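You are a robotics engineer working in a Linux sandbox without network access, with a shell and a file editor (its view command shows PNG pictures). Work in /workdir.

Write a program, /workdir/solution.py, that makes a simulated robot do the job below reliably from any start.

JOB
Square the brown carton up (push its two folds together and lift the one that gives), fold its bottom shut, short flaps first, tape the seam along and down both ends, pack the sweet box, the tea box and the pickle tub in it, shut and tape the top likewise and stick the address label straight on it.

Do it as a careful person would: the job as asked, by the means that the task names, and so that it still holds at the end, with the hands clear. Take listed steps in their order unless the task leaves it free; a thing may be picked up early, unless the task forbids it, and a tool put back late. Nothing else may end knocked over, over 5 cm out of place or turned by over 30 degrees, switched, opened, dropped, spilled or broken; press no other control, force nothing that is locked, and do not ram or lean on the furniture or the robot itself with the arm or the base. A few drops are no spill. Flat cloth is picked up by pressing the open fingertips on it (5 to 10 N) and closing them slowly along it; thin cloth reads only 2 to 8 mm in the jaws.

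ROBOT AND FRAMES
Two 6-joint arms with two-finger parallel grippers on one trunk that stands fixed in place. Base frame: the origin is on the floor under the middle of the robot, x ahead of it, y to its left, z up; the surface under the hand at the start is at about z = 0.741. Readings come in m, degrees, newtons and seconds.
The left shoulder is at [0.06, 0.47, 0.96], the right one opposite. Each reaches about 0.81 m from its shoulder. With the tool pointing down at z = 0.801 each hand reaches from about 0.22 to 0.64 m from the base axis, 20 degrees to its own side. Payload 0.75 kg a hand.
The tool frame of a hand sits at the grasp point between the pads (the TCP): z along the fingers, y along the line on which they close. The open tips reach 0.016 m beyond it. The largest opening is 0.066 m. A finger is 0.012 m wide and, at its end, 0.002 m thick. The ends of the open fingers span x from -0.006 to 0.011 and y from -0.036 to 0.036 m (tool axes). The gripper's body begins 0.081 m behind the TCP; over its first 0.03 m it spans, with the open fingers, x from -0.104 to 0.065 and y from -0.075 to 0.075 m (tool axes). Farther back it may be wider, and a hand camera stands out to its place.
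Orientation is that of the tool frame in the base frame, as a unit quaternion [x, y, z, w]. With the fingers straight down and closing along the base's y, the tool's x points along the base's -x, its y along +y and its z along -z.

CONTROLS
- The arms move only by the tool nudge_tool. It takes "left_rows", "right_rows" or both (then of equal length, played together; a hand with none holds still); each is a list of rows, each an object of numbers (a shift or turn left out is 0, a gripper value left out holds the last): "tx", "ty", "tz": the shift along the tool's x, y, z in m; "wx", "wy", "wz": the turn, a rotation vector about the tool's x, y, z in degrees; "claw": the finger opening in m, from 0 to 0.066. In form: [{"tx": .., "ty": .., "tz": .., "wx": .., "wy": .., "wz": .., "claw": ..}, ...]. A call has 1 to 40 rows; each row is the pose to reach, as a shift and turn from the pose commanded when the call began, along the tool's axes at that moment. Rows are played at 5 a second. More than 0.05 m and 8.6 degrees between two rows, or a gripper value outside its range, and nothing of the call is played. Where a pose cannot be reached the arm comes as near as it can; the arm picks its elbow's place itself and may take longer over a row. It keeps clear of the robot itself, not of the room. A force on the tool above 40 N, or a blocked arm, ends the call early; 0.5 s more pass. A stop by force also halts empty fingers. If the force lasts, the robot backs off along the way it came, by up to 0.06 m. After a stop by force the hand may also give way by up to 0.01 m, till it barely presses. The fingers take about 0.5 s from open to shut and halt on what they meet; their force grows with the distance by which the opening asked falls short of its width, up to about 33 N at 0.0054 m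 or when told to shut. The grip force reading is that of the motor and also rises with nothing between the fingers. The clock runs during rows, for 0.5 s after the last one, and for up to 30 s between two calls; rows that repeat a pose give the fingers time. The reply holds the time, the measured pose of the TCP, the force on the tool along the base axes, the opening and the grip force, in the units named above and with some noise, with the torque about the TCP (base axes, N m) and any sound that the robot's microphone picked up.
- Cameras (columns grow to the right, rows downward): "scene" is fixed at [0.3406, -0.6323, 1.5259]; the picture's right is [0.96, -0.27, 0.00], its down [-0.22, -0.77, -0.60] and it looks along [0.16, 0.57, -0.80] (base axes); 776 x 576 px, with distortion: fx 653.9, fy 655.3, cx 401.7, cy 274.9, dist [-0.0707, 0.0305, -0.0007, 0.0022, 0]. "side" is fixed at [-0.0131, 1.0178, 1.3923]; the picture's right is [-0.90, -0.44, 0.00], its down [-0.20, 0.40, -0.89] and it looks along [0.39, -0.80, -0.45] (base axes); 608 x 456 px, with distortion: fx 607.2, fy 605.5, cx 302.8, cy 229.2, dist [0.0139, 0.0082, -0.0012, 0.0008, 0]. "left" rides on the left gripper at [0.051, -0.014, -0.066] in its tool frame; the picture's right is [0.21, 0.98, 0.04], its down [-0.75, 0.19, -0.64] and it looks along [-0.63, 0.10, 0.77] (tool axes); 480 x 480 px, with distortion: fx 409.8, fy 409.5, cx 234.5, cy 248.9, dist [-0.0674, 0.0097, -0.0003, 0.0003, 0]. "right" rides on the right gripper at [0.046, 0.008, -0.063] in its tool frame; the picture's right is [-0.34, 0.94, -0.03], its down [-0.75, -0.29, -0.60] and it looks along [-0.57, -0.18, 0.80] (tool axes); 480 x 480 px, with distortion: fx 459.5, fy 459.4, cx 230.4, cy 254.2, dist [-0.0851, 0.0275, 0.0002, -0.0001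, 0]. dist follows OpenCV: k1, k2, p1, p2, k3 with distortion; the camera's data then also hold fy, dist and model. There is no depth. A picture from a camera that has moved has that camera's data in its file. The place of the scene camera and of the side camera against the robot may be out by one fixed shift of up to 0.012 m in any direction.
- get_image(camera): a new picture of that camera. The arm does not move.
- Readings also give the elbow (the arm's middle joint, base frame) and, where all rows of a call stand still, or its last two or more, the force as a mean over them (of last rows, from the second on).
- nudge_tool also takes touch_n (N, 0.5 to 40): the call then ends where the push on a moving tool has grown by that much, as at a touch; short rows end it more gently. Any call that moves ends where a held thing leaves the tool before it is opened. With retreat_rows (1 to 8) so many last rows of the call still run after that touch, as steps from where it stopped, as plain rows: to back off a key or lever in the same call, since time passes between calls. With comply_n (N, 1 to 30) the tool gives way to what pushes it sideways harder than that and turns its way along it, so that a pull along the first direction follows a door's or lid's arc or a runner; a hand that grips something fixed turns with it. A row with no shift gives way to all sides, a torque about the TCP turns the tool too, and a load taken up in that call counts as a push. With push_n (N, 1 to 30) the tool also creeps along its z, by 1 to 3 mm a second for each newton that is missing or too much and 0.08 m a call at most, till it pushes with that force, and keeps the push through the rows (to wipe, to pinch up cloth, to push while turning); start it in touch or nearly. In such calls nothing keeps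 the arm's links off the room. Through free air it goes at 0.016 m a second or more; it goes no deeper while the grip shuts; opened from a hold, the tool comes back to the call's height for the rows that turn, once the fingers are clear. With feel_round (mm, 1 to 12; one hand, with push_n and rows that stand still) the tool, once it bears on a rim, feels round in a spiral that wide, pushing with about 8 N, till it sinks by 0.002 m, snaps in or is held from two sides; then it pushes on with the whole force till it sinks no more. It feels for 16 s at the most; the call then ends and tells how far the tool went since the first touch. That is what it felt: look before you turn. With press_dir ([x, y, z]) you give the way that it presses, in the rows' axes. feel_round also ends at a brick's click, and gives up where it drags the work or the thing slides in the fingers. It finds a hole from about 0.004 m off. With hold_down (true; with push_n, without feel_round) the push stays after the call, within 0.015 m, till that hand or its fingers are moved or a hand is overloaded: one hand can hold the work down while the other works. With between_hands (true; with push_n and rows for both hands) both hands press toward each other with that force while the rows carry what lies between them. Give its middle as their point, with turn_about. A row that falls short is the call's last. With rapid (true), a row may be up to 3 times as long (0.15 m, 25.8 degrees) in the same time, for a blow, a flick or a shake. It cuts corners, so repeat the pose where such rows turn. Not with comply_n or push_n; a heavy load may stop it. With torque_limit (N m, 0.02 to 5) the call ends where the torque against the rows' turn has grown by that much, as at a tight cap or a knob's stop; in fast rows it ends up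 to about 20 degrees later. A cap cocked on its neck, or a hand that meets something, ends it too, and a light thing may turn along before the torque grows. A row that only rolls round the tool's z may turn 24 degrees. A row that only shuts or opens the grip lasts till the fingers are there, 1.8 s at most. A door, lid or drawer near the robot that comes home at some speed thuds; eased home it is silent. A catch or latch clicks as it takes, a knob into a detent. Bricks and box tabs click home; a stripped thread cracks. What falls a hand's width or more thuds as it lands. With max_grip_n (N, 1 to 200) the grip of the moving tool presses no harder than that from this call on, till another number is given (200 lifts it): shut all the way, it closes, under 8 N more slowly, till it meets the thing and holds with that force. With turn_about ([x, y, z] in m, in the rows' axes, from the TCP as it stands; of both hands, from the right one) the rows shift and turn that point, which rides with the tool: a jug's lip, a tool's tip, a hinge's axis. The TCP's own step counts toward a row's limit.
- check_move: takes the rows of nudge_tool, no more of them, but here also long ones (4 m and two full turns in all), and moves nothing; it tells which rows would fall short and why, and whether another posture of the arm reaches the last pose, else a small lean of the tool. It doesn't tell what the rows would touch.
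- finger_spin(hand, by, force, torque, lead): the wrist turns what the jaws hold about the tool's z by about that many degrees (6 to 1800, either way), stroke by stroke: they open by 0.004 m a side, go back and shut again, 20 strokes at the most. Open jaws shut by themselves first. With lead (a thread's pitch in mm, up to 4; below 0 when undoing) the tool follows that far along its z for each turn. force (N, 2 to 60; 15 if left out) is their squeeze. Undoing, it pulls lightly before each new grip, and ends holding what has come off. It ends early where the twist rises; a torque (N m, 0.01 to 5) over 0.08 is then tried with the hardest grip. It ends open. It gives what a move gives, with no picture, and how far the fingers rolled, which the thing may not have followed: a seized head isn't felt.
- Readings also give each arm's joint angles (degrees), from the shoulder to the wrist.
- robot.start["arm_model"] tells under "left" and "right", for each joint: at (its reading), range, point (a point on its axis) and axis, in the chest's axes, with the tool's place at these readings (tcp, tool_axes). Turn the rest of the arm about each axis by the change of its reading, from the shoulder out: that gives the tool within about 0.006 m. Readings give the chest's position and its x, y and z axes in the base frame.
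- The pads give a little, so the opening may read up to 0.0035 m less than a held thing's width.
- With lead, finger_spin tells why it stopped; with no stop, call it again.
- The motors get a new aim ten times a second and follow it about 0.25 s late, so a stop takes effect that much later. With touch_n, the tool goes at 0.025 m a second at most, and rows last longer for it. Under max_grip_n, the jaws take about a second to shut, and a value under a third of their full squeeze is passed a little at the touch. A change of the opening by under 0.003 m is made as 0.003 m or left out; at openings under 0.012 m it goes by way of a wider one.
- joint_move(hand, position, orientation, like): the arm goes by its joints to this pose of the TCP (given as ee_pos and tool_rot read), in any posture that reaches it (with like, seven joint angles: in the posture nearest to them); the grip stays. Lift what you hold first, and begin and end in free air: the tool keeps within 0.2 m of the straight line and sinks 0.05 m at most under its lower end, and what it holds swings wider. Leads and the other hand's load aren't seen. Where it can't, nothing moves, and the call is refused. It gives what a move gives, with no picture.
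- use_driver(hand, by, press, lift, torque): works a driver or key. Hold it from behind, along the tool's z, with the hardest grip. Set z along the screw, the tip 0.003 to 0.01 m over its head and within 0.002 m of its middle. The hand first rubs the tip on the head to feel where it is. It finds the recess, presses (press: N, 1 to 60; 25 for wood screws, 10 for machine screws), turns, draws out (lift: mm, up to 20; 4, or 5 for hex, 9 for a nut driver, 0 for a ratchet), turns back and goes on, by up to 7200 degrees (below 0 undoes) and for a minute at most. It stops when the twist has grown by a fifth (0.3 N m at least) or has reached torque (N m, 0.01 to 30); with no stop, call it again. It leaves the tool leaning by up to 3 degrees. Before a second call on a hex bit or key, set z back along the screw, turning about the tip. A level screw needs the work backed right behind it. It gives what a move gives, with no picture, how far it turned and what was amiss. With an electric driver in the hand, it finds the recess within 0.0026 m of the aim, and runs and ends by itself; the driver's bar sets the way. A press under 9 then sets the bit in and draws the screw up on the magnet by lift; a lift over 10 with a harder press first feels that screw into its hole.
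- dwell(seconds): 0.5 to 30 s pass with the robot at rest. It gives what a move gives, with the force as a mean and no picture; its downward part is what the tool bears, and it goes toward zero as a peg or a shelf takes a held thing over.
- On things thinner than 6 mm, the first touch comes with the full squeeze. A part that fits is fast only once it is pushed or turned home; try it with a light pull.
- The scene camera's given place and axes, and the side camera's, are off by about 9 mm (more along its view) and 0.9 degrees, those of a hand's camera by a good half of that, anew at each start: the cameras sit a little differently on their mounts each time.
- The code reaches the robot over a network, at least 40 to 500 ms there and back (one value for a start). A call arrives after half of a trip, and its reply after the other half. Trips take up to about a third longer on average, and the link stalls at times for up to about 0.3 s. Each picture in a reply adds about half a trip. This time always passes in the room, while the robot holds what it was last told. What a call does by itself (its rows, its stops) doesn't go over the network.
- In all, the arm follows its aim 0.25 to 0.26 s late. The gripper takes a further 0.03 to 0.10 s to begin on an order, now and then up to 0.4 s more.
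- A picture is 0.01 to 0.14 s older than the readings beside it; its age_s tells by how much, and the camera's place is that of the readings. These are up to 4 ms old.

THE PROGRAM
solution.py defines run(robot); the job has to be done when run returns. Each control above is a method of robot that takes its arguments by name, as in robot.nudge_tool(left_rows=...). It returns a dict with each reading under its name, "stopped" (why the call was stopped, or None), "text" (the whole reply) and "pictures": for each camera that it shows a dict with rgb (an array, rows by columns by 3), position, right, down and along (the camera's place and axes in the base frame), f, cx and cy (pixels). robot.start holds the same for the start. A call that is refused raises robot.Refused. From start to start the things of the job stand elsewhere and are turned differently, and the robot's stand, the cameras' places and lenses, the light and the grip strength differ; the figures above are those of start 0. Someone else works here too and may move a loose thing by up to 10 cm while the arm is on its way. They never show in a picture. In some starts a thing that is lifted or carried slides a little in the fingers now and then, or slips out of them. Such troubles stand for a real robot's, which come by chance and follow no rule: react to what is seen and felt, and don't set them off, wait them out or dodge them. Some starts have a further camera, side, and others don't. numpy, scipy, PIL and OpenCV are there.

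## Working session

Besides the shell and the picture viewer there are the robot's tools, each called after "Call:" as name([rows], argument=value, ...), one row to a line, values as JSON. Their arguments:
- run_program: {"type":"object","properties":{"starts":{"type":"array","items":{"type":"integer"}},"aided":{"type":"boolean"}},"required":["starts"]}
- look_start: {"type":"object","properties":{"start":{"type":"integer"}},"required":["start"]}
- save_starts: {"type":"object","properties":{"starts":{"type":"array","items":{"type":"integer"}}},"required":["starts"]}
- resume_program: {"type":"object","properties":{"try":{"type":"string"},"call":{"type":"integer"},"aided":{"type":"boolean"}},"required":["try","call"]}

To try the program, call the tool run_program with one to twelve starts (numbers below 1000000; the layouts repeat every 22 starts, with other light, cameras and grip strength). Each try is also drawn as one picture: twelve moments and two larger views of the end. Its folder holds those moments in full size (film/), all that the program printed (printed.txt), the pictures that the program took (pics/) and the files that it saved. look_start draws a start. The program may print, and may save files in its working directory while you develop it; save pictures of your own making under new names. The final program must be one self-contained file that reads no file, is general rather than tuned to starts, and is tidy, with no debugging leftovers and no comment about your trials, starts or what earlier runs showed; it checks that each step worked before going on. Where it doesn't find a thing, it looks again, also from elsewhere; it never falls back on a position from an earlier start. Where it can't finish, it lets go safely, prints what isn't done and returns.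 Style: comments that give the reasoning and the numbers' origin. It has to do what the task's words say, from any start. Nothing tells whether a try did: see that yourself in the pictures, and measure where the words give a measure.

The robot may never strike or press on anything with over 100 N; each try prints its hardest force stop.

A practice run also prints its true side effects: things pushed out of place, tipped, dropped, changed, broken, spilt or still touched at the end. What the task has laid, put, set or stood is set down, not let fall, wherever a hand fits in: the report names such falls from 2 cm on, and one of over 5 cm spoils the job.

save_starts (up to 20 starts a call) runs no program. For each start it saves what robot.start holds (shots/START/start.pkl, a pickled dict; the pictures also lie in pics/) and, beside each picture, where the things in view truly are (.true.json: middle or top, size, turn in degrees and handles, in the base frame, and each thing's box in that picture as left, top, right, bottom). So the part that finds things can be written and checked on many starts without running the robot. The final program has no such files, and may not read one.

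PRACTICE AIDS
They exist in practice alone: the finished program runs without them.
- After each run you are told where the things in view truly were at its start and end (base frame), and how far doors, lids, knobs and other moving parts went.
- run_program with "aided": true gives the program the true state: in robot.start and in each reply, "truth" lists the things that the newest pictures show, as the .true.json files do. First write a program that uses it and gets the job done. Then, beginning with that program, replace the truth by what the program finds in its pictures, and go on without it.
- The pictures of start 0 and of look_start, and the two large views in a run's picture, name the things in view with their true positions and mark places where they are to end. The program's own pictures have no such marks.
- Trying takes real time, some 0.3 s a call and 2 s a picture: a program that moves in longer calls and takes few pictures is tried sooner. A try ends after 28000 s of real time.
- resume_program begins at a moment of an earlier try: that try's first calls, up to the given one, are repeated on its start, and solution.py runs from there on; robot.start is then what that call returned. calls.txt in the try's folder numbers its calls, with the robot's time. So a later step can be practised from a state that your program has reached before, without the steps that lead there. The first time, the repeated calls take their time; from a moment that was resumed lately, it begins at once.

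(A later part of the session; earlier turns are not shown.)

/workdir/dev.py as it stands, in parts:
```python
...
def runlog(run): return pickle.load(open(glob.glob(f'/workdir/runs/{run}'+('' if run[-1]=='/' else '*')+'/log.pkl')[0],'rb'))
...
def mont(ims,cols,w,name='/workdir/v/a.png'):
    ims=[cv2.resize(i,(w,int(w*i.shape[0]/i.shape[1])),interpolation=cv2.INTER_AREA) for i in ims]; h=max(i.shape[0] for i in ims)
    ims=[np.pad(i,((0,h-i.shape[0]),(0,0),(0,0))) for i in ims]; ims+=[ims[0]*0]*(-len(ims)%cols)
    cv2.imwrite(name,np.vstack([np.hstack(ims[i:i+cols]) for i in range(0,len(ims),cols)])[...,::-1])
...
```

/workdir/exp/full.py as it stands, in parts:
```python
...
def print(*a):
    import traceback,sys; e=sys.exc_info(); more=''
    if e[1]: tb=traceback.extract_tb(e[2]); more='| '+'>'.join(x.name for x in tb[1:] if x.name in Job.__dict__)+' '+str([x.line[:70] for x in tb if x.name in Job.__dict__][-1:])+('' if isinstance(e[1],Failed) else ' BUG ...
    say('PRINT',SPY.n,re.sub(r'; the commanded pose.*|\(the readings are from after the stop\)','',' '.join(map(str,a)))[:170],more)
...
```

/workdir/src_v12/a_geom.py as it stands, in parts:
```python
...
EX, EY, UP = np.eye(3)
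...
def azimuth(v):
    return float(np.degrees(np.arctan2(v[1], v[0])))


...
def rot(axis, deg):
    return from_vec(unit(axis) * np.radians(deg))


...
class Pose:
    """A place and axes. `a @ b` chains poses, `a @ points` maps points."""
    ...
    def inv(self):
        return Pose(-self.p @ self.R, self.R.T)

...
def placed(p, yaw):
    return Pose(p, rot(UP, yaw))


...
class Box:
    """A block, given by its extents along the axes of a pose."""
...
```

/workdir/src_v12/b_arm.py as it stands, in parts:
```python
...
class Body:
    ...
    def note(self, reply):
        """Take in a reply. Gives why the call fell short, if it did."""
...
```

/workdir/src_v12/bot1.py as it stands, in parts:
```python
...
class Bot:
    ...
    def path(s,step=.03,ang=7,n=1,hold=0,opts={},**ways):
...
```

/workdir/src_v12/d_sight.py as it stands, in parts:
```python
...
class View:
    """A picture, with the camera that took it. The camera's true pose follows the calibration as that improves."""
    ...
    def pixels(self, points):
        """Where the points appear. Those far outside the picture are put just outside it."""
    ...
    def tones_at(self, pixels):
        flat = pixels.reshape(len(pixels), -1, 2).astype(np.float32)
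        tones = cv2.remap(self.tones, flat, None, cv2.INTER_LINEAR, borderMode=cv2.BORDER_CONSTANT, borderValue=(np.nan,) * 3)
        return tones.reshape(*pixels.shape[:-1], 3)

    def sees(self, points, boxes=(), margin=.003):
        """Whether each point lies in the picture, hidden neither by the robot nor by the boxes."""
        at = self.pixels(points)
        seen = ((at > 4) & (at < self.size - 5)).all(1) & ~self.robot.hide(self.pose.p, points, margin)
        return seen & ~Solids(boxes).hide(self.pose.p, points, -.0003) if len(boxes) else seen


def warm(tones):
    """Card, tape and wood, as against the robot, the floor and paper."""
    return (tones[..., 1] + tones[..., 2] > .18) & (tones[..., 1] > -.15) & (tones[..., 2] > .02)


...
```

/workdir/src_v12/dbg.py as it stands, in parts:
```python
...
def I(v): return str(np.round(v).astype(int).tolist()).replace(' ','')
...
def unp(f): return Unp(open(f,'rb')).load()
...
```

View /workdir/shots/30/pics/000_scene.png

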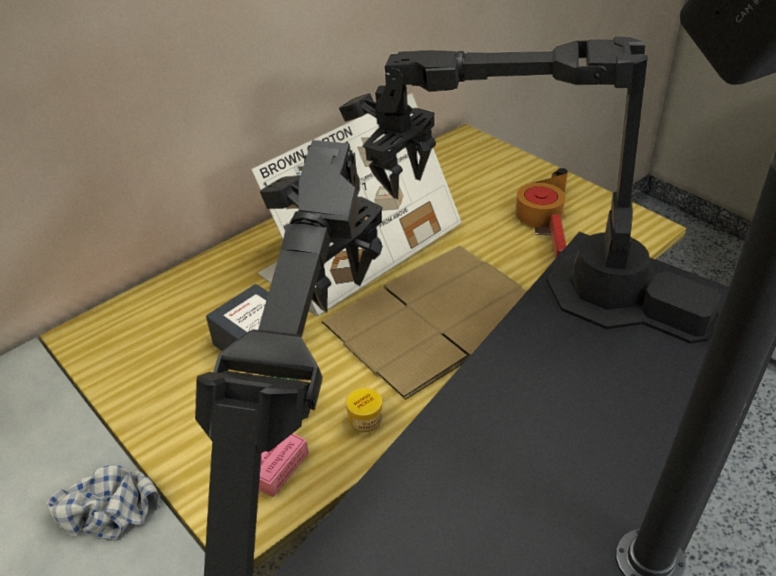

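```bash
cd /workdir && sed -i "s/re.search(r'CK s1 #(\\\\d+)',txt)/re.search(r'PRINT (\\\\d+)',txt)/" an/planwhy.py; (./py an/planwhy.py 076_start30/ 10 > /tmp/a.txt 2>&1 &  ./py an/planwhy.py 8 10 > /tmp/b.txt 2>&1; wait); cat /tmp/a.txt /tmp/b.txt; sed -n 323,396p src/f_moves.py
```

```text
table [335,218,-12]
shut the bottom [368,-160,-40] 3 8s
square the carton [368,-60,-65] 4 1s
open the carton [368,-120,-87] 1 13s
there is no room on the table to fill the carton
way blocked 124
[23]
0 [348,-120,-10] WHY left opt11 f0 gap -0.002 to carton at 6/7 p=[397,-129,790]
0 [348,-140,-2] WHY left opt17 f1 gap -0.002 to carton at 6/7 p=[398,-142,790]
0 [348,-160,-2] WHY left opt9 f1 reach 0/7 p=[367,-147,980] q=None
0 [348,-160,-25] WHY left opt9 f1 reach 0/7 p=[370,-155,980] q=None
0 [368,-160,-32] WHY left opt9 f1 reach 0/7 p=[391,-158,980] q=None
0 [368,-180,-25] WHY left opt9 f1 reach 0/7 p=[390,-175,980] q=None
0 [348,-180,-18] WHY left opt9 f1 reach 0/7 p=[369,-172,980] q=None
0 [348,-180,-2] WHY left opt9 f1 reach 0/7 p=[367,-167,980] q=None
0 [348,-180,-25] WHY left opt9 f1 reach 0/7 p=[370,-175,980] q=None
0 [368,-200,-10] WHY left opt9 f1 reach 0/7 p=[388,-189,980] q=None
table [272,246,-14]
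shut the bottom [340,-40,-18] 4 1s
square the carton [360,-60,-65] 4 1s
open the carton [360,-120,-87] 1 20s
fill the carton [360,40,-18] 3 10s
shut the top [320,-160,-55] 1 17s
def axle_way(start, goal):
    """The poses of the axle about which the carton is turned over; with each, how far it has rolled and the right hand's dip."""
    below, above = start.lid.shifted(-UP * (CREASE[FRONT] + .01)), goal.lid.shifted(-UP * (CREASE[FRONT] - .01))
    high = below.toward(above, .5)
    high = lifted(high, below.p[2] + .1 - high.p[2])
    return ([(below, 0, 10), (lifted(below, .03), 0, 4), (lifted(below, .08), 0, 0)] + [(high, roll, 0) for roll in range(0, 181, 15)]
            + [(lifted(above, height), 180, dip) for height, dip in ((.1, 0), (.05, 0), (.012, 8), (-.002, 10))])


def tumbling(start, goal):
    """The carton's shapes as it is turned over, whichever way round. At the end it may lag by 15 degrees."""
    way = axle_way(start, goal)
    return [start.at(axle @ Pose(R=rot(EY, sense * min(roll, 165))) @ way[0][0].inv() @ start.pose) for axle, roll, _ in way[3:] for sense in (1, -1)]


def turning(start, goal, hand):
    """The hands squeeze the long walls, lift the carton, roll it over and set it down.

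    The shut left fingers are only a pivot. The open right ones turn the carton, and they
    hold it by friction only while they stand nearly square to the wall.
    """
    stages = axle_way(start, goal)
    if hand == 'left':
        manners = [((swerve + dip) * 5e-4, [pointing(heading(swerve - 90), dip, 180)] * len(stages)) for swerve in (18, 30, 42) for dip in (18, 28)]
    else:
        manners = [(abs(first) * 2e-4, [rot(EX, -dip) @ rot(EY, first + way_round * roll) @ pointing(EY, 0) for _, roll, dip in stages])
                   for way_round in (1, -1) for first in (0, 20, -20)]
    options = []
    for cost, turns in manners:
        way = [with_tip(axle @ (EY * SIDE[hand] * (WIDTH / 2 + BOARD + .001)), axle.R @ R) for (axle, _, _), R in zip(stages, turns)]
        options.append((cost, [way[0].back(.025), *way, way[-1].back(.025)], [-SIDE[hand] * axle.R[:, 1] for axle, _, _ in stages]))
    return Move(hand, 0. if hand == 'left' else OPEN, options, CARD)


# ------------------------------------------------------------------------ goods and label

GENTLE = 10.                            # N: holds the goods, and light cartons bear it
TAKING_DIPS = (75, 62, 50, 40)          # the flatter the hand, the farther it reaches
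LEANS = (0, 10, -10, 18, -18)


def good_hold(good, dip):
    """The hand's hold in the axes of a packet or tub: across its width, the camera toward the arm."""
    return with_tip(UP * (good.size[2] - .019) + EX * .012 * cosd(dip), pointing(EX, dip, 180))


def alike(good, pose):
    """All poses in which the thing looks as it does in this one."""
    return [pose @ placed((0, 0, 0), turn) for turn in np.arange(0, 360, good.period)]


def taking(good, pose, hand, dip, leans=(0,)):
    """The hand comes from a little way back, where its camera sees the whole thing. It may lean away from a neighbour."""
    options = []
    for same, lean in itertools.product(alike(good, pose), leans):
        hold = same @ good_hold(good, dip).turned(EX, lean, UP * (good.size[2] - .019))
        options.append((abs(lean) * .002, [lifted(hold, .07).shifted(-.04 * (sind(dip) + cosd(dip)) * same.R[:, 0]), lifted(hold, .035), hold]))
    return Move(hand, OPEN, options, [good.name], ['table'], least=0.)


def packing(lid, good, place, dips=(78, 72, 66)):
    """Place -1 and 1 are the carton's ends, 0 its middle. The goods go along the right wall, which leaves room for the camera.

    The gripper is nearly as wide as the carton is long, so it leans to set a packet down at an end, on its inner edge first.
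    """
    options = []
    for dip, play, lean in itertools.product(dips, (.007, .016, .028), (20, 24) if place else (0,)):
        floor = lid @ [place * (.038 + good.size[1] / 2), (good.size[0] - WIDTH) / 2 + play, BOARD * (.5 + abs(place)) - 2 * CREASE[FRONT]]
        low = (placed(floor, azimuth(-lid.R[:, 1])) @ good_hold(good, dip)).turned(lid.R[:, 1], -place * lean, floor - lid.R[:, 0] * place * good.size[1] / 2)
        over = low.shifted(lid.R @ [-place * .012, .006, .06])
        options.append((lean * 2e-4 - dip * 2e-4, [over.shifted(lid.R @ [-place * .02, .02, .13]), over, low], dip))
    return Move('left', good.size[1], options, [good.name], ['table'], least=0.)
```

```bash
cd /workdir && cat src/e_find.py; cat an/bench.py
```

```text
# ======================================================================== finding the things

TABLE = .741                    # the table's height as the task gives it, until it has been measured
FLAT = Carton(Pose(UP * BOARD))
FLAT_TOP = FLAT.boxes(without=[FRONT, RIGHT, *itertools.product((FRONT, RIGHT), (BOTTOM, TOP))])

# How far the robot's readings are expected to be out, in the order of Arm.errors, and the scene camera's.
ARM_DOUBT = np.concatenate([np.radians([.6, .6, .6, 3, 3, 3]), [.003] * 3, np.radians([.5] * 3), [.005] * 3, np.radians([.4] * 3)])
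SCENE_DOUBT = np.concatenate([[.01] * 3, np.radians([1] * 3)])
# Swerve, dip and roll of the views that calibrate an arm. They differ widely, so that each joint's error shows.
SURVEY = ((-25, 60, 40), (30, 42, 100), (0, 80, 160), (-45, 38, 200), (30, 50, 260), (-30, 60, 330))


def flat_top(x):
    """The upper layer of the flat carton; x is its place and turn, then its height and two tilts."""
    x = np.concatenate([x, [TABLE, 0, 0][len(x) - 3:]])
    pose = Pose((x[0], x[1], x[3]), rot(UP, x[2]) @ from_vec(np.radians([x[4], x[5], 0])))
    return [b.moved(pose) for b in FLAT_TOP]


def flat_in_view(view, guess, counts):
    """Where the flat carton seems to lie to a camera that is not calibrated, and its edges there; or None."""
    spans = (.032, .032, 8)
    x = [*scan([view], flat_top, around(guess, spans, counts), spans), TABLE]
    x = search([view], flat_top, x, (.012, .012, 2, .024), 9)[0]
    x, share, edges = polish([view], flat_top, [*x, 0, 0], (.03, .03, 6, .03, 6, 6), reaches=(12, 8, 5, 3, 2))
    return (x[:3], edges[0]) if share > .45 else None


def calibrate(body, views, guess):
    """Fit the errors of both arms and of the cameras, so that all views show the same flat carton.

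    Gives the carton's place and the views that agree with it, or None if too few do.
    """
    sightings = [s for view in views if view.arm and (s := flat_in_view(view, guess, (3, 3, 2)))]
    if len(sightings) < 6:
        return None
    needed = .7 * len(sightings)
    first = np.append(np.median([x for x, _ in sightings], axis=0), TABLE)
    # From afar a crease passes for an edge, so the scene camera searches less than a flap's length round.
    sightings += [s for view in views if not view.arm and (s := flat_in_view(view, first[:3], (1, 1, 1)))]
    doubt = np.concatenate([ARM_DOUBT, ARM_DOUBT, SCENE_DOUBT, [.1, .1, 20, .01]])
    edges = [e for _, e in sightings]

    def shape(z):
        body.left.errors, body.right.errors, body.scene_errors, change = np.split(z * doubt, [18, 36, 42])
        for view in views:
            view.place()
        return flat_top(first + change)

    def misses(z):
        plates = shape(z)
        return np.concatenate([e.misses(plates) for e in edges] + [1.5 * z])

    z = np.zeros(len(doubt))
    for scale, reach in ((20, 0), (3, 0), (1, 6), (1, 3), (.7, 2)):
        z = np.clip(least_squares(misses, z, loss='soft_l1', f_scale=scale, max_nfev=6).x, -4, 4)
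        if reach:
            plates = shape(z)
            edges = [Edges(view, plates, reach).match() for view in views]
    good = [e.view for e in edges if e.share(plates) > .45 and (e.view.arm or np.abs(z[36:42]).max() < 3.5)]
    counts = [sum(view.arm is arm for view in good) for arm in body.arms]
    return (first + (z * doubt)[42:], good) if min(counts) >= 3 and sum(counts) > needed else None


class Bench:
    """What is known of the table and of the things on it."""

    def __init__(self, body):
        self.body, self.sight, self.height, self.carton = body, Sight(body), TABLE, None
        # The usual sizes; the true ones are measured.
        self.goods = [Packet('sweet box', 'pink', (.1, .055, .036)), Packet('tea box', 'green', (.081, .05, .04)),
                      Tub('pickle tub', 'yellow', (.056, .056, .043))]
        self.label = Label('address label', 'white', (.114, .076, .075))
        self.gun = Gun('tape gun', 'red', (.07, .06, .055))

    def enter(self, thing, pose):
        thing.pose = pose
        self.body.things[thing.name] = thing.boxes()

    def enter_carton(self, carton):
        self.carton = carton
        self.body.things['carton'] = carton.boxes()
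        return carton

    def patches(self, thing, views, bar):
        """(view, outline, middle, area) of the patches that may belong to the thing."""
        top = self.height + thing.size[2]
        taken = self.body.solids(without=[name for name in self.body.things if name == thing.name or name not in ('leaflet', 'counter', 'tape gun')])
        return [(view, *patch) for view in views for patch in self.sight.patches(view, thing.colour, bar, top)
                if .15 < patch[2] / thing.area < 4.5 and taken.distance(np.array([[*patch[1], top]]))[0] > .005]

    def fit(self, thing, patches, guess, doubt):
        """The pose near the guess (x, y, yaw) that explains the patches there, on how many whole outlines it rests, and a score."""
        def corners(x):
            return placed((x[0], x[1], self.height), x[2]) @ thing.corners(x[3:])

        radius = np.linalg.norm(thing.corners(thing.size)[:, :2], axis=1).max() + .01
        near = [patch for patch in patches if norm(patch[2] - guess[:2]) < radius]
        sightings = [(view, np.concatenate([patch[1] for patch in group])) for view, group in itertools.groupby(near, lambda patch: patch[0])]
        blinds = [b for name, boxes in self.body.things.items() if name not in (thing.name, 'table', 'counter') for b in boxes]
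        while sightings:
            x, misses, seen = fit_outline(sightings, corners, thing.faint, [*guess, *thing.size], [*doubt, *[thing.size_doubt] * 3], blinds)
            if misses.max() < thing.roughness:
                return placed((x[0], x[1], self.height), x[2]), seen.sum(), seen @ (thing.roughness - misses + .0005)
            del sightings[misses.argmax()]
        return None, 0., 0.

    def spot(self, thing, views, bar=0):
        """Find the thing anywhere in the views and note its place; False if they do not show it well."""
        patches = self.patches(thing, views, bar)

        def support(middle):
            return sum(max([min(area / thing.area, 1) for v, _, m, area in patches if v is view and norm(m - middle) < .04] + [0])
                       for view in views)

        fits, tried = [], []
        for middle in sorted((patch[2] for patch in patches), key=support, reverse=True):
            if len(tried) < 4 and all(norm(middle - m) > .04 for m in tried):
                tried.append(middle)
                fits += [self.fit(thing, patches, [*middle, yaw], (.1, .1, 200)) for yaw in np.arange(-60, min(thing.period - 60, 90), 60)]
        fits = [(score, pose) for pose, seen, score in fits if seen > .7]
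        if fits:
            pose = max(fits, key=lambda fit: fit[0])[1]
            self.enter(thing, placed(pose.p, wrap(azimuth(pose.R[:, 0]), thing.period)))
        return bool(fits) or not bar and self.spot(thing, views, 1)

    def confirm(self, thing, view):
        """Whether a close view shows the thing about where it is thought to be. Its place is refined by that."""
        for bar in (0, 1):
            pose, seen, _ = self.fit(thing, self.patches(thing, [view], bar), [*thing.pose.p[:2], azimuth(thing.pose.R[:, 0])], (.01, .01, 5))
            if seen > .05:
                self.enter(thing, pose)
                return True
        return False

    def lies_still(self, thing, view):
        """Whether a view from too near to show its outline has the thing's colour where its top should be."""
        return self.sight.share(view, thing.colour, thing.pose @ thing.top()) > .42

    def seek(self, thing, arm, views=()):
        """Look for the thing where it was last, then from higher up and all over the table."""
        if views and self.spot(thing, views):
            return
        views = []
        looks = [(arm, thing.pose @ thing.middle, *way) for way in ((.33, 0, 65), (.42, 25, 55))] if thing.pose else []
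        for hand in (arm, self.body.other(arm)):
            looks += [(hand, np.array([x, y * SIDE[hand.hand], self.height]), .45, swerve, 60)
                      for x, y, swerve in ((.42, .2, -20), (.55, .1, 20), (.35, .05, 0), (.5, .4, 0), (.4, .6, 0))]
        for look in looks:
            with suppress(NoRoom):
                views = [self.sight.look(*look), *views[:1]]
                if self.spot(thing, views + self.sight.overview()):
                    return
        raise Failed(f'the {thing.name} is nowhere to be seen')

    def track(self, views, shift=.015, corners=None, flaps=None):
        """Fit the carton's place to the views; also its corner, within (least, most), and some flaps, each near one of its given angles."""
        last, flaps = self.carton, flaps or {}
        unsure = [4 + list(last.flaps).index(key) for key in flaps]
        sure = [k for k in range(12) if k not in unsure]

        def carton_at(x):
            carton = last.at(last.pose, x[3])
            carton.pose = carton.pose.shifted(level(last.middle - carton.middle)).turned(UP, x[2], last.middle).shifted([x[0], x[1], x[4]])
            carton.flaps.update(zip(flaps, x[5:]))
            return carton

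        def shape(x):
            return carton_at(x).boxes()

        def ranked(seeds, spans, count, only):
            return [x for x, _ in sorted((search(views, shape, x, spans, count, only=only) for x in seeds), key=lambda found: -found[1])]

        def refined(x, only):
            x = ranked([x], .35 * spans, 7, only)[0]
            for k, angles in enumerate(flaps.values()):
                swing = np.eye(len(x))[5 + k]
                found = [search(views, shape, x + swing * (angle - angles[0]), 9 * swing, 11, only=[unsure[k]]) for angle in angles]
                # A flap that is seen edge on gives no evidence, so the first angle holds unless another is clearly better.
                x = max(found, key=lambda fit: fit[1] + 8 * (fit is found[0]))[0]
            return polish(views, shape, x, [*spans[:4], .002] + [5] * len(flaps), reaches=(5, 3, 2))[:2]

        low, high = corners or (last.corner, last.corner)
        x = np.array([0, 0, 0, (low + high) / 2, 0, *(angles[0] for angles in flaps.values())])
        spans = np.array([.016, .016, 7, min(8, (high - low) / 2), 0] + [0] * len(flaps))
        n = int(np.ceil(shift / .016))
        seeds = around(x, spans, [n, n, min(n, 3), int((high - low) / 16.1) + 1] + [1] * (len(x) - 4))
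        x, share = max((refined(x, only) for only in [None] + [sure] * bool(flaps) for x in ranked(seeds, spans, 7, only)[:3]), key=lambda fit: fit[1])
        self.share = share
        return self.enter_carton(carton_at(x)) if share > .33 else None

    def watch(self, arms, shift=.015, corners=None, flaps=None):
        """Find the carton with the scene camera and those of the given arms; failing that, from other sides and farther round."""
        for distance, swerve, dip in ((.36, 0, 55), (.42, 30, 50), (.5, -20, 60)):
            views = []
            for arm in arms:
                with suppress(NoRoom):
                    views.append(self.sight.look(arm, self.carton.middle + .02 * UP, distance, swerve, dip))
            if self.track(views + self.sight.overview(), shift, corners, flaps):
                return self.carton
            shift = min(4 * shift, .11)
        raise Failed('the carton is not to be seen as it should be')

    def taped(self):
        """Whether no bare spot is to be seen along the seam or down its ends. Tape is yellower than the card beside it, or shines."""
        lid, views = self.carton.lid, []
        for arm, end, swerve in ((self.body.left, -1, 15), (self.body.right, 1, -55)):
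            with suppress(NoRoom):
                views.append(self.sight.look(arm, lid @ [end * .08, 0, -.01], .3, swerve, 42))
        faces = [(UP, block(np.linspace(-.09, .09, 13), (0,), (BOARD / 2 + .001,)))]
        faces += [(end * EX, block((end * (END + .001),), (0,), (-.013, -.02, -.027, -.034))) for end in (-1, 1)]
        for normal, spots in faces:
            rows, seen = [lid @ (spots + EY * y) for y in (0, -.05, .05)], [np.full(len(spots), np.nan)]
            for view in views:
                if unit(view.pose.p - rows[0].mean(0)) @ lid.R @ normal > .2:
                    on, *beside = (np.where(view.sees(row)[:, None], view.tones_at(view.pixels(row)), np.nan) for row in rows)
                    seen += [np.fmax(*((on - card)[:, 1:].sum(1) for card in beside)), np.fmin(*((on - card)[:, 0] for card in beside)) / 2]
            self.contrast = getattr(self, 'contrast', []) + [seen[1:]]
            # Bare card varies by up to 0.05; tape gives 0.6, and still 0.15 where it begins to shine.
            if (np.fmax.reduce(seen) < .09).any():
                return False
        return True

    def packed(self, good):
        """Whether the good is seen in the carton. The camera stands a little aside, since from straight above a lid may shine."""
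        lid, middle = self.carton.lid, good.pose @ good.middle
        view = self.sight.look(self.body.left, middle - np.copysign(.06, (lid.inv() @ middle)[0] + .02) * lid.R[:, 0], .3, 0, 84)
        return any(self.carton.covers(patch[2]) for bar in (0, 1) for patch in self.patches(good, [view], bar))

    def labelled(self):
        """Whether white is seen where the label should lie, clear of the tape, which may shine."""
        points = self.carton.lid @ block(np.linspace(-.04, .04, 9), LABEL_SIDE + np.linspace(0, .025, 4), (BOARD / 2,))
        return self.sight.share(self.sight.look(self.body.right, points.mean(0), .3, 0, 65), self.label.colour, points) > .4

    def find_flat(self):
        """A first, rough sight of the flat carton."""
        middle = np.array([.43, -.16, TABLE])
        for arm, distance in ((None, 0), (self.body.right, .55), (self.body.left, .55), (self.body.right, .45)):
            with suppress(NoRoom):
                view = self.sight.look(arm, middle - .06 * EY, distance, 0, 70) if arm else self.sight.picture()
                if sighting := flat_in_view(view, [*middle[:2], -90], (6, 7, 5)):
                    return sighting[0]
        raise Failed('the carton is nowhere to be seen')

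    def survey(self):
        """Look at the flat carton from many sides, calibrate the robot on it, and find everything else."""
        body, sight = self.body, self.sight
        # Until the things are known, the hands keep above the low ones and before the leaflet.
        body.things = {'table': [Box(Pose(), (.15, 1.2), (-1, 1), (.6, .84))], 'leaflet': [Box(Pose(), (.5, 1.2), (-1, .1), (.6, 1.02))]}
        for attempt in range(3):
            overviews, guess, views = [sight.picture()], self.find_flat(), []
            middle = placed((*guess[:2], TABLE), guess[2]) @ [WIDTH / 2, 0, 0]
            body.things['leaflet'] = [Box(Pose(), (middle[0] + .17, 1.2), (-1, .1), (.6, 1.02))]
            for arm, targets in ((body.left, [(.42, .3, TABLE)]), (body.right, [middle - .33 * EY])):
                with suppress(NoRoom):
                    overviews += [sight.look(arm, np.array(target), .5, 0, 75) for target in targets]
            for arm in (body.right, body.left):
                overviews.append(sight.picture())
                for swerve, dip, roll in SURVEY[::1 if arm.q[5] > 0 else -1]:
                    with suppress(NoRoom):
                        views.append(sight.look(arm, middle, .38 + .03 * attempt, swerve, dip, roll))
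                with suppress(NoRoom):
                    overviews.append(sight.look(arm, middle + [.03, .3 * SIDE[arm.hand], 0], .48, 0, 62))
            views += [view for view in overviews if not view.arm] + [sight.picture()]
            if calibrated := calibrate(body, views, guess):
                return self.find_things(*calibrated, overviews)
        raise Failed('the pictures of the flat carton do not agree')

    def find_things(self, x, good, overviews):
        body, sight = self.body, self.sight
        for arm in body.arms:
            arm.take_stock()
        views = list(dict.fromkeys(good + [view for view in overviews if any(view.arm is other.arm for other in good)]))
        for view in views:
            view.place()
        self.height = x[3]
        self.enter_carton(Carton(placed((x[0], x[1], x[3] + BOARD), x[2])))
        self.find_furniture(views, x)
        sight.learn_colours(views, np.concatenate([b.pose @ (block((-.6, 0, .6), (-.6, 0, .6), (1,)) * b.half) for b in flat_top(x)]),
                            self.table @ block(np.arange(.02, .45, .013), np.arange(-.5, -.02, .03), (0,)))
        self.seek(self.gun, body.right, views)
        for thing in (self.label, *self.goods):
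            self.seek(thing, body.left, views)
        self.find_room(views)

    def find_room(self, views):
        """Note the places where goods can wait: on the table, and on the counter beside it where that is seen to be bare."""
        cell, shape, views = .01, (50, 42), [view for view in views if view.arm]
        for target, roll in (((.22, .12, 0), 180), ((.1, .25, 0), 110), ((.28, .28, 0), 250)):
            with suppress(NoRoom):
                views.append(self.sight.look(self.body.left, self.table @ target, .45, 0, 75, roll))
        corner = self.table @ Pose((0, .025, 0))
        grid = corner @ (block(*map(range, shape), (0,)) * cell)
        seen, bare = np.zeros((2, *shape), np.uint8)
        for view in views:
            light = np.where(view.sees(grid, margin=0), view.tones_at(view.pixels(grid))[:, 0], 0).reshape(shape).astype(np.float32)
            least, most = (limit(light, np.ones((3, 3))) for limit in (cv2.erode, cv2.dilate))
            seen |= least > 0
            bare |= (least > 4.1) & (most - least < .15)
        clutter = cv2.connectedComponentsWithStats(seen & ~bare)[2][1:, :4] * cell
        self.body.things['counter'] = [Box(corner, (x, x + deep), (y, y + wide), (0, .05)) for y, x, wide, deep in clutter]
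        self.places = np.concatenate([self.table @ block(np.arange(.05, .4, .025), np.arange(-.5, -.05, .025), (0,)),
                                      grid[cv2.erode(bare, np.ones((13, 13)), borderValue=0).ravel() > 0][::5]])

    def find_furniture(self, views, flat):
        """The table's near and left edges, and the leaflet that stands behind the carton."""
        def find(shape, guess, counts, looks):
            spans = (.03, .03, 5, 0)
            x = scan(views, shape, around([*guess, self.height], spans, (*counts, 1)), spans, looks)
            return polish(views, shape, x, spans, looks)[0]

        x = find(table_top, (.26, .37, 0), (5, 7, 3), warm)
        self.table = placed((x[0], x[1], self.height), x[2])
        self.body.things['table'] = [Box(Pose(), (.1, 1.3), (-1.2, 1), (.6, self.height))]
        # Things lie on the counter to the left, too.
        self.body.things['counter'] = [Box(self.table, (0, .7), (-.01, .5), (0, .055))]
        x = find(leaflet_sheet, (flat[0] + .25, flat[1] - .09, 0), (5, 8, 5), pale)
        foot = placed((x[0], x[1], self.height), x[2])
        self.body.things['leaflet'] = [Box(foot @ Pose(R=rot(EY, -62)), (0, .3), (-.212, .212), (-.16, .002))]
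from dev import *
FURN=pickle.load(open('/workdir/an/furn.pkl','rb'))
FIX={7:(.2,.25,0)}
def bench(k):
    T=LAY[k]; b=Body(Rb(shot(0))); B=Bench(b); Z=B.height; x=FIX.get(k,FURN[k][1]); B.table=placed((x[0],x[1],Z),x[2])
    b.things['table']=[Box(Pose(),(.1,1.3),(-1.2,1),(.6,Z))]; b.things['counter']=[Box(B.table,(.15,.29),(.025,.17),(0,.05))]; B.places=B.table@np.concatenate([block(np.arange(.05, .4, .025), np.arange(-.5, -.05, .025), (0,)),block(np.arange(.06,.43,.02),np.arange(.09,.38,.025),(0,))])
    x=FURN[k][2]; b.things['leaflet']=[Box(placed((x[0],x[1],Z),x[2])@Pose(R=rot(EY,-62)),(0,.3),(-.212,.212),(-.16,.002))]
    P=lambda n,d=0:placed(np.r_[T[n]['centre'][:2],Z],T[n]['yaw']+d)
    flat=Carton(P('brown carton').shifted(UP*BOARD))
    for g in B.goods: g.size=np.array(T[g.name]['size']); B.enter(g,P(g.name))
    B.enter(B.label,P('address label',90)); B.enter(B.gun,P('red tape gun') if 'red tape gun' in T else placed(np.r_[(flat.pose@[.39,0,0])[:2],Z],T['brown carton']['yaw']+100))
    B.carton=flat; b.things['carton']=flat.boxes()
    return b,B
```

```bash
cd /workdir && cat > an/tab.py <<'E'
from dev import *
from an.bench import FURN,FIX
for d in sorted(glob.glob('/workdir/runs/'+sys.argv[1]),key=lambda d:int(d.split('start')[1])%22):
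    if not os.path.exists(d+'/ck_s1.pkl'): continue
    k=int(d.split('start')[1])%22; B=unp(d+'/ck_s1.pkl')[2].bench; x=FIX.get(k,FURN[k][1]); e=placed((x[0],x[1],B.height),x[2]).inv()@B.table
    l=B.body.things['leaflet'][0].pose; y=FURN[k][2]; l0=Box(placed((y[0],y[1],B.height),y[2])@Pose(R=rot(EY,-62)),(0,.3),(-.212,.212),(-.16,.002)).pose
    print(k,d[-11:],I([*e.p[:2]*1e3,azimuth(e.R[:,0])]),'leaflet',I([*(l.p-l0.p)[:2]*1e3,azimuth(l.R[:,1])-azimuth(l0.R[:,1])]),end=' || ')
E
./py an/tab.py '07[0-6]*'; grep -n "def table_top" -A12 src/*.py | head -30; grep -n "^def warm" -B1 -A12 src/d_sight.py;  grep -n "^def scan" -A16 src/d_sight.py; grep -n "^class Edges" -A62 src/d_sight.py
```

```text
2 073_start46 [12,0,-1] leaflet [1,-16,-1] || 2 076_start46 [12,1,-1] leaflet [2,-17,-1] || 2 072_start24 [13,0,-1] leaflet [3,-14,-1] || 2 070_start24 [13,0,-1] leaflet [3,-14,-1] || 3 073_start25 [0,4,0] leaflet [0,2,0] || 4 073_start26 [-3,3,1] leaflet [2,12,1] || 4 070_start26 [-1,3,1] leaflet [3,11,1] || 5 /070_start5 [7,-4,-1] leaflet [0,-11,-1] || 5 073_start27 [5,-4,0] leaflet [-1,-8,-1] || 7 070_start29 [20,-2,2] leaflet [-1,-12,0] || 7 076_start51 [22,3,1] leaflet [-1,-14,-1] || 8 076_start30 [67,-12,1] leaflet [5,-16,-1] || 9 070_start31 [-7,0,1] leaflet [7,14,1] || 11 073_start33 [4,-3,0] leaflet [-3,-13,-2] || 11 076_start33 [4,-51,0] leaflet [-5,-9,-1] || 11 070_start11 [2,-55,0] leaflet [-4,-2,-2] || 12 076_start56 [7,-4,0] leaflet [2,-7,-1] || 12 070_start34 [7,47,0] leaflet [2,-7,-1] || 13 073_start35 [-1,3,0] leaflet [-4,0,0] || 13 070_start35 [-2,3,0] leaflet [-4,0,0] || 14 072_start14 [6,-1,0] leaflet [1,-6,-1] || 15 073_start37 [0,-1,0] leaflet [2,-2,0] || 15 072_start15 [1,-2,0] leaflet [-1,-2,0] || 16 076_start38 [-6,2,0] leaflet [-7,1,0] || 17 072_start17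 [0,0,0] leaflet [3,7,0] || 18 072_start18 [1,0,0] leaflet [3,-1,0] || 19 072_start19 [1,-3,0] leaflet [0,-5,0] || 20 073_start42 [-9,0,1] leaflet [0,15,2] || 20 072_start20 [60,9,0] leaflet [-7,8,-1] || 21 072_start21 [-66,46,0] leaflet [-3,5,2] || src/c_things.py:180:def table_top(x):
src/c_things.py-181-    """Given by its near left corner, the heading of its left edge and its height."""
src/c_things.py-182-    return [Box(placed((x[0], x[1], x[3]), x[2]), (0, .6), (-1.15, 0), (-.001, 0))]
57-
58:def warm(tones):
59-    """Card, tape and wood, as against the robot, the floor and paper."""
60-    return (tones[..., 1] + tones[..., 2] > .18) & (tones[..., 1] > -.15) & (tones[..., 2] > .02)
61-
62-
63-def pale(tones):
64-    return (np.abs(tones[..., 1:]).max(-1) < .22) & (tones[..., 0] > 4.4)
65-
66-
67-@lru_cache(maxsize=None)
68-def rim(half_x, half_y):
69-    """A rectangle's edges in pieces of about 2 cm, each as its start, its end and a point 1 mm inside."""
70-    corners = np.array([(1, 1, 0), (-1, 1, 0), (-1, -1, 0), (1, -1, 0)]) * [half_x, half_y, 0]
158:def scan(views, shape, seeds, spans, looks=warm):
159-    """The best place among those within `spans` of any seed."""
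160-    def best(places, spans, keep):
161-        return sorted((search(views, shape, x, spans, 9, looks) for x in places), key=lambda found: -found[1])[:keep]
162-
163-    return best([x for x, _ in best(seeds, spans, 8)], .35 * np.array(spans), 1)[0][0]
164-
165-
166-def around(x, spans, counts):
167-    """A grid of seeds about x, so spaced that their spans overlap a little."""
168-    return x + 1.8 * np.array(spans) * list(itertools.product(*(np.arange(n) - (n - 1) / 2 for n in counts)))
169-
170-
171-def polish(views, shape, x, spans, looks=warm, only=None, reaches=(7, 4, 2)):
172-    """Fit shape's numbers to the nearest edges. Gives them, the share of the pieces that were found, and the pieces."""
173-    x, spans = np.array(x, float), np.array(spans, float)
174-    steps = np.diag(spans)[spans > 0]
79:class Edges:
80-    """The pieces of edge that a view should show of some plates, and how much each shift of a
81-    piece across itself, by up to `reach` pixels, looks like the end of an even face."""
82-
83-    def __init__(self, view, plates, reach, looks=warm, only=None):
84-        self.view, self.reach = view, reach
85-        local, index = [np.zeros((0, 3, 3))], []
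86-        for k in range(len(plates)) if only is None else only:
87-            facing = unit(view.pose.p - plates[k].pose.p) @ plates[k].pose.R[:, 2]
88-            if abs(facing) > .12:
89-                local.append(rim(*plates[k].half[:2].round(4)) + UP * np.sign(facing) * plates[k].half[2])
90-                index += [k] * len(local[-1])
91-        self.local, self.index = np.concatenate(local), np.array(index, int)
92-        if index:
93-            start, end, inside = self.points(plates).transpose(1, 0, 2)
94-            # Where the face runs on into the next plate, as over an unbent crease, there is no edge to see.
95-            seen = view.sees(inside, plates) & (np.abs(Solids(plates).distance(2.5 * (start + end) - 4 * inside)) > .0005)
96-            self.local, self.index = self.local[seen], self.index[seen]
97-        start, end, inside = view.pixels(self.points(plates)).transpose(1, 0, 2)
98-        self.middle, normal = (start + end) / 2, (end - start)[:, ::-1] * [1, -1]
99-        normal *= np.sign(((self.middle - inside) * normal).sum(1, keepdims=True))
100-        self.normal = normal / (np.linalg.norm(normal, axis=1, keepdims=True) + 1e-9)
101-        self.evidence = np.zeros((0, 2 * reach + 1), np.float32)
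102-        if len(start):
103-            along = start[:, None] + np.linspace(0, 1, 7)[:, None] * (end - start)[:, None]
104-            profile = view.tones_at(along[:, :, None] + np.arange(-reach - 7, reach + 2)[:, None] * self.normal[:, None, None]).mean(1)
105-            at = {k: profile[:, 7 + k:8 + k + 2 * reach] for k in range(-7, 2)}
106-            step, uneven = (np.linalg.norm(d * [1, 3, 2], axis=2)
107-                            for d in (at[1] - at[-1], (at[-2] + at[-3]) / 2 - (at[-5] + at[-6] + at[-7]) / 3))
108-            # Asking for an even inside passes over the wood's grain and the far side of the board's cut edge.
109-            self.evidence = np.nan_to_num(np.log1p(step / .03) * np.exp(-(uneven / (.06 + .2 * step)) ** 2)
110-                                          * looks(at[-3])).astype(np.float32)
111-
112-    def points(self, plates):
113-        R, p = np.array([b.pose.R for b in plates]), np.array([b.pose.p for b in plates])
114-        return self.local @ R[self.index].transpose(0, 2, 1) + p[self.index, None]
115-
116-    def shifts(self, plates):
117-        return ((self.view.pixels(self.points(plates)[:, :2]).mean(1) - self.middle) * self.normal).sum(1)
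118-
119-    def match(self):
120-        """Each piece's best shift, to a fraction of a pixel, and a weight for it."""
121-        k = np.clip(self.evidence.argmax(1), 1, 2 * self.reach - 1)
122-        a, b, c = (self.evidence[np.arange(len(k)), k + d] for d in (-1, 0, 1))
123-        self.found = k - self.reach + np.clip(.5 * (a - c) / np.minimum(a - 2 * b + c, -1e-6), -.5, .5)
124-        self.weight = np.clip(b - GRAIN, 0, 1) * (b >= a) * (b >= c)
125-        return self
126-
127-    def misses(self, plates):
128-        return (self.shifts(plates) - self.found) * self.weight
129-
130-    def hits(self, plates):
131-        return (self.weight > .25) & (np.abs(self.shifts(plates) - self.found) < 1.3)
132-
133-    def share(self, plates):
134-        return self.hits(plates).sum() / (len(self.found) + 8)
135-
136-
137-GRAIN = .6          # the evidence that a picture's grain gives by itself
138-
139-
140-def search(views, shape, x, spans, count, looks=warm, only=None):
141-    """The best of a grid of `count` values for each of shape's numbers, within `spans` of x, and its score."""
```

```bash
cd /workdir && sed -n 1,56p src/d_sight.py; sed -n '/^class Sight/,$p' src/d_sight.py; cat > an/ortho.py <<'E'
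from dev import *
from an.bench import FURN,FIX
def load(run,extra=False):
    d='/workdir/runs/'+run; n,_,job=unp(d+'ck_s1.pkl'); L=runlog(run); V=[]; b=job.body
    for e in L[:n+1]:
        if e['kind']=='get_image':
            (c,p),=e['reply']['pictures'].items(); v=View(p,b,getattr(b,c,None)); v.n=e['n']; V.append(v)
        else: b.note(e['reply'])
    return job,V if extra else V[:-3]
if __name__=='__main__':
    ims=[]
    for run in sys.argv[1:]:
        job,V=load(run,True); B=job.bench
        Y,X=np.meshgrid(np.arange(.7,-.9,-.005),np.arange(.7,.1,-.005)); P=np.stack([X,Y,X*0+B.height],-1).reshape(-1,3)
        S=np.array([v.sees(P,margin=0) for v in V]); W=np.array([warm(v.tones_at(v.pixels(P))) for v in V])&S
        f=W.sum(0)/np.maximum(S.sum(0),1); im=np.where(S.any(0)[:,None],np.stack([f*255]*3,1),[0,0,160]).astype(np.uint8)
        t=B.table.inv()@P; im[(abs(t[:,0])<.003)|(abs(t[:,1])<.003)]=(255,0,0); ims.append(im.reshape(*X.shape,3))
    mont(ims,2,640)
E
./py an/ortho.py 076_start30/ 072_start20/ 072_start21/ 076_start33/ 070_start34/ 073_start25/ 076_start51/ 073_start26/
```

```text
# ======================================================================== seeing

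def told_pose(picture):
    return Pose(picture['position'], axes_zx(picture['along'], np.array(picture['right'])))


class View:
    """A picture, with the camera that took it. The camera's true pose follows the calibration as that improves."""

    def __init__(self, picture, body, arm=None):
        self.rgb, self.body, self.arm = picture['rgb'], body, arm
        self.told, self.q = told_pose(picture), arm and arm.q
        self.focal = np.array([picture['f'], picture.get('fy', picture['f'])])
        self.centre, self.dist = np.array([picture['cx'], picture['cy']]), picture.get('dist', np.zeros(5))
        self.size = np.array(self.rgb.shape[1::-1])
        # Logarithms: brightness, red against green, green against blue. Shade changes only the first.
        r, g, b = cv2.split(np.log(cv2.GaussianBlur(self.rgb.astype(np.float32), (0, 0), .6) + 6))
        self.tones = np.dstack([(r + g + b) / 3, r - g, g - b])
        # Of its own arm, a hand's camera sees the fingers and what they carry.
        self.robot = Solids(TRUNK + [b for a in body.arms for b in a.boxes()[len(BODY) * (a is arm):]])
        self.place()

    def place(self):
        errors = self.arm.errors[12:] if self.arm else self.body.scene_errors
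        self.pose = self.told @ Pose(errors[:3], from_vec(errors[3:]))
        if self.arm:
            self.pose = self.arm.pose_at(self.q) @ chain(self.arm.hand, self.q)[0].inv() @ self.pose

    def pixels(self, points):
        """Where the points appear. Those far outside the picture are put just outside it."""
        local = (points - self.pose.p) @ self.pose.R
        x, y = (np.clip(local[..., k] / np.maximum(local[..., 2], 1e-4), -1, 1) for k in (0, 1))
        k1, k2, p1, p2, _ = self.dist
        r = x * x + y * y
        scale = 1 + r * (k1 + r * k2) + 2 * (p1 * y + p2 * x)
        return np.stack([x * scale + p2 * r, y * scale + p1 * r], -1) * self.focal + self.centre

    def ground(self, pixels, height):
        """The points at that height which appear at the pixels."""
        flat = cv2.undistortPoints(((pixels - self.centre) / self.focal).reshape(-1, 1, 2), np.eye(3), np.array(self.dist))
        rays = np.column_stack([flat[:, 0], np.ones(len(flat))]) @ self.pose.R.T
        return self.pose.p + rays * ((height - self.pose.p[2]) / np.minimum(rays[:, 2:], -.05))

    def tones_at(self, pixels):
        flat = pixels.reshape(len(pixels), -1, 2).astype(np.float32)
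        tones = cv2.remap(self.tones, flat, None, cv2.INTER_LINEAR, borderMode=cv2.BORDER_CONSTANT, borderValue=(np.nan,) * 3)
        return tones.reshape(*pixels.shape[:-1], 3)

    def sees(self, points, boxes=(), margin=.003):
        """Whether each point lies in the picture, hidden neither by the robot nor by the boxes."""
        at = self.pixels(points)
        seen = ((at > 4) & (at < self.size - 5)).all(1) & ~self.robot.hide(self.pose.p, points, margin)
        return seen & ~Solids(boxes).hide(self.pose.p, points, -.0003) if len(boxes) else seen

class Sight:
    """Takes pictures, and picks out colours in them."""

    def __init__(self, body):
        self.body = body
        self.casts = {}         # each camera's colour cast
        self.wood = 0.          # the yellowest that the table gets
        self.mounts = {arm: arm.reading.inv() @ told_pose(body.reply['pictures'][arm.hand]) for arm in body.arms}

    def picture(self, arm=None):
        name = arm.hand if arm else 'scene'
        if arm:
            # A picture is older than its readings, so the arm has to have stood still for a moment.
            self.body.wait(.5)
        return View(self.body.robot.get_image(camera=name)['pictures'][name], self.body, arm)

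    def overview(self):
        """A list with a picture by the scene camera, if that could be calibrated."""
        return [self.picture()] if None in self.casts else []

    def look(self, arm, target, distance, swerve=0., dip=60., roll=None):
        """A picture of `target` by the hand's camera, as nearly as the arm can from the given side.

        swerve: how far the view's heading departs from that of the arm; roll: 180 has the camera under the hand.
        """
        body, side, options = self.body, SIDE[arm.hand], []
        rolls = [(abs(d) * 5e-5, roll + d) for d in (0, -20, 20)] if roll is not None else [(0, r) for r in range(45, 360, 45)]
        for turn, lower, (cost, r) in itertools.product((0, -15, 15, -30, 30), (0, 8, 16, 24, 32, -8), rolls):
            along = heading(azimuth(target - shoulder(arm.hand)) + side * (swerve + turn))
            along = along * cosd(dip - lower) - UP * sind(dip - lower)
            # The fingers fill the picture's lower corners, so the target is put above its middle.
            R = axes_zx(along, np.cross(along, UP)) @ rot(UP, side * r) @ rot(EX, -6)
            options.append((cost + abs(turn) * 1e-4 + abs(lower) * 1.5e-4, [Pose(target - along * distance, R) @ self.mounts[arm].inv()]))
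        body.begin(Move(arm.hand, OPEN, options, load=arm.load, least=.015))
        arm.idle = True
        return self.picture(arm)

    def learn_colours(self, views, card, wood):
        """From points that lie on the carton and on the bare table."""
        def tones(view, points):
            return view.tones_at(view.pixels(points))[view.sees(points)]

        for arm in {view.arm for view in views}:
            seen = np.concatenate([tones(view, card) for view in views if view.arm is arm])
            self.casts[arm] = (np.median([*seen, CARD_TONE], axis=0) - CARD_TONE) * [0, 1, 1]
        self.wood = np.percentile(np.concatenate([tones(view, wood) - self.casts[view.arm] for view in views])[:, 2], 96)

    def coloured(self, view, colour, bar):
        """A mask of the pixels that have this colour. Glare pales things and they tint what is near, so there are two bars, 0 and 1."""
        light, red, yellow = cv2.split(cv2.GaussianBlur(view.tones, (0, 0), .7) - np.float32(self.casts.get(view.arm, 0)))
        lit = light > 3.2
        if colour == 'green':
            return lit & (.15 * yellow - red > (.12, .28)[bar]) & (yellow > .06)
        if colour == 'pink':
            return lit & (red - yellow > (.3, .12)[bar]) & (red > .1) & (red < .78)
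        if colour == 'red':
            return lit & (red - .25 * yellow > (.55, .42)[bar])
        # The exposure follows the scene, so brightness is judged against that of wood and card.
        table = warm(view.tones)
        light = light - (np.percentile(light[table], 70) if table.mean() > .02 else 4.9)
        if colour == 'white':
            return (np.maximum(np.abs(red) / .13, np.abs(yellow) / .16) < (1, 1.4)[bar]) & (light > (-.1, .15)[bar])
        # Yellow; where the lamp glares on it, it is nearly white.
        return lit & (red > -.03) & (red < .17 + .2 * yellow) & (np.maximum(yellow - self.wood, 0) / .14 + np.maximum(light, 0) / .33 > (1, 1.8)[bar])

    def share(self, view, colour, points):
        """Of those points that the view shows, the share that has this colour."""
        x, y = view.pixels(points[view.sees(points)]).astype(int).T
        return ((self.coloured(view, colour, 0) | self.coloured(view, colour, 1))[y, x].sum() + 1) / (len(x) + 1)

    def patches(self, view, colour, bar, height):
        """For each patch of that colour: its outline in pixels, and the middle and area that it has if it lies at that height."""
        mask = cv2.morphologyEx(self.coloured(view, colour, bar).astype(np.uint8), cv2.MORPH_CLOSE, np.ones((3, 3)))
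        mask = cv2.morphologyEx(mask, cv2.MORPH_OPEN, np.ones((3, 3)))
        for contour in filter(lambda c: cv2.contourArea(c) > 60, cv2.findContours(mask, cv2.RETR_EXTERNAL, cv2.CHAIN_APPROX_NONE)[0]):
            # The dark fingers can take on any colour.
            contour = contour[~view.robot.hide(view.pose.p, view.ground(contour[:, 0].astype(float), height), -.001)]
            if len(contour) > 20:
                pixels = cv2.convexHull(contour)[:, 0].astype(float)
                shape = cv2.moments(view.ground(pixels, height)[:, :2].astype(np.float32) * 1e3)
                if shape['m00'] > 0:
                    yield pixels, np.array([shape['m10'], shape['m01']]) / shape['m00'] / 1e3, shape['m00'] / 1e6Traceback (most recent call last):
  File "/workdir/an/ortho.py", line 15, in <module>
    S=np.array([v.sees(P,margin=0) for v in V]); W=np.array([warm(v.tones_at(v.pixels(P))) for v in V])&S
                                                                  ~~~~~~~~~~^^^^^^^^^^^^^
  File "src", line 866, in tones_at
cv2.error: OpenCV(4.12.0) /io/opencv/modules/imgproc/src/imgwarp.cpp:1713: error: (-215:Assertion failed) dst.cols < SHRT_MAX && dst.rows < SHRT_MAX && src.cols < SHRT_MAX && src.rows < SHRT_MAX in function 'remap'
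```

View /workdir/v/a.png

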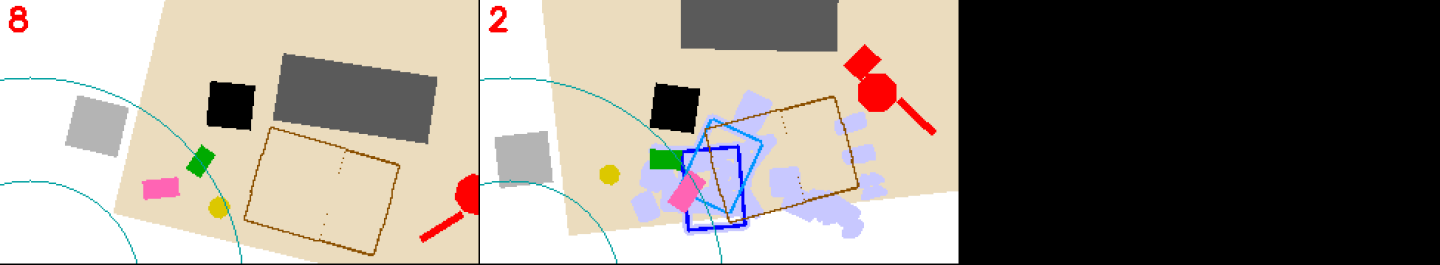

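```bash
cd /workdir && sed -i 's/np.arange(.7,-.9,-.005),np.arange(.7,.1,-.005)/np.arange(.7,-.9,-.006),np.arange(.7,.1,-.006)/; s/mont(ims,2,640)/mont(ims,2,534)/' an/ortho.py; ./py an/ortho.py 076_start30/ 072_start20/ 072_start21/ 076_start33/ 070_start34/ 073_start25/ 076_start51/ 073_start26/
```

```text
(no output)
```

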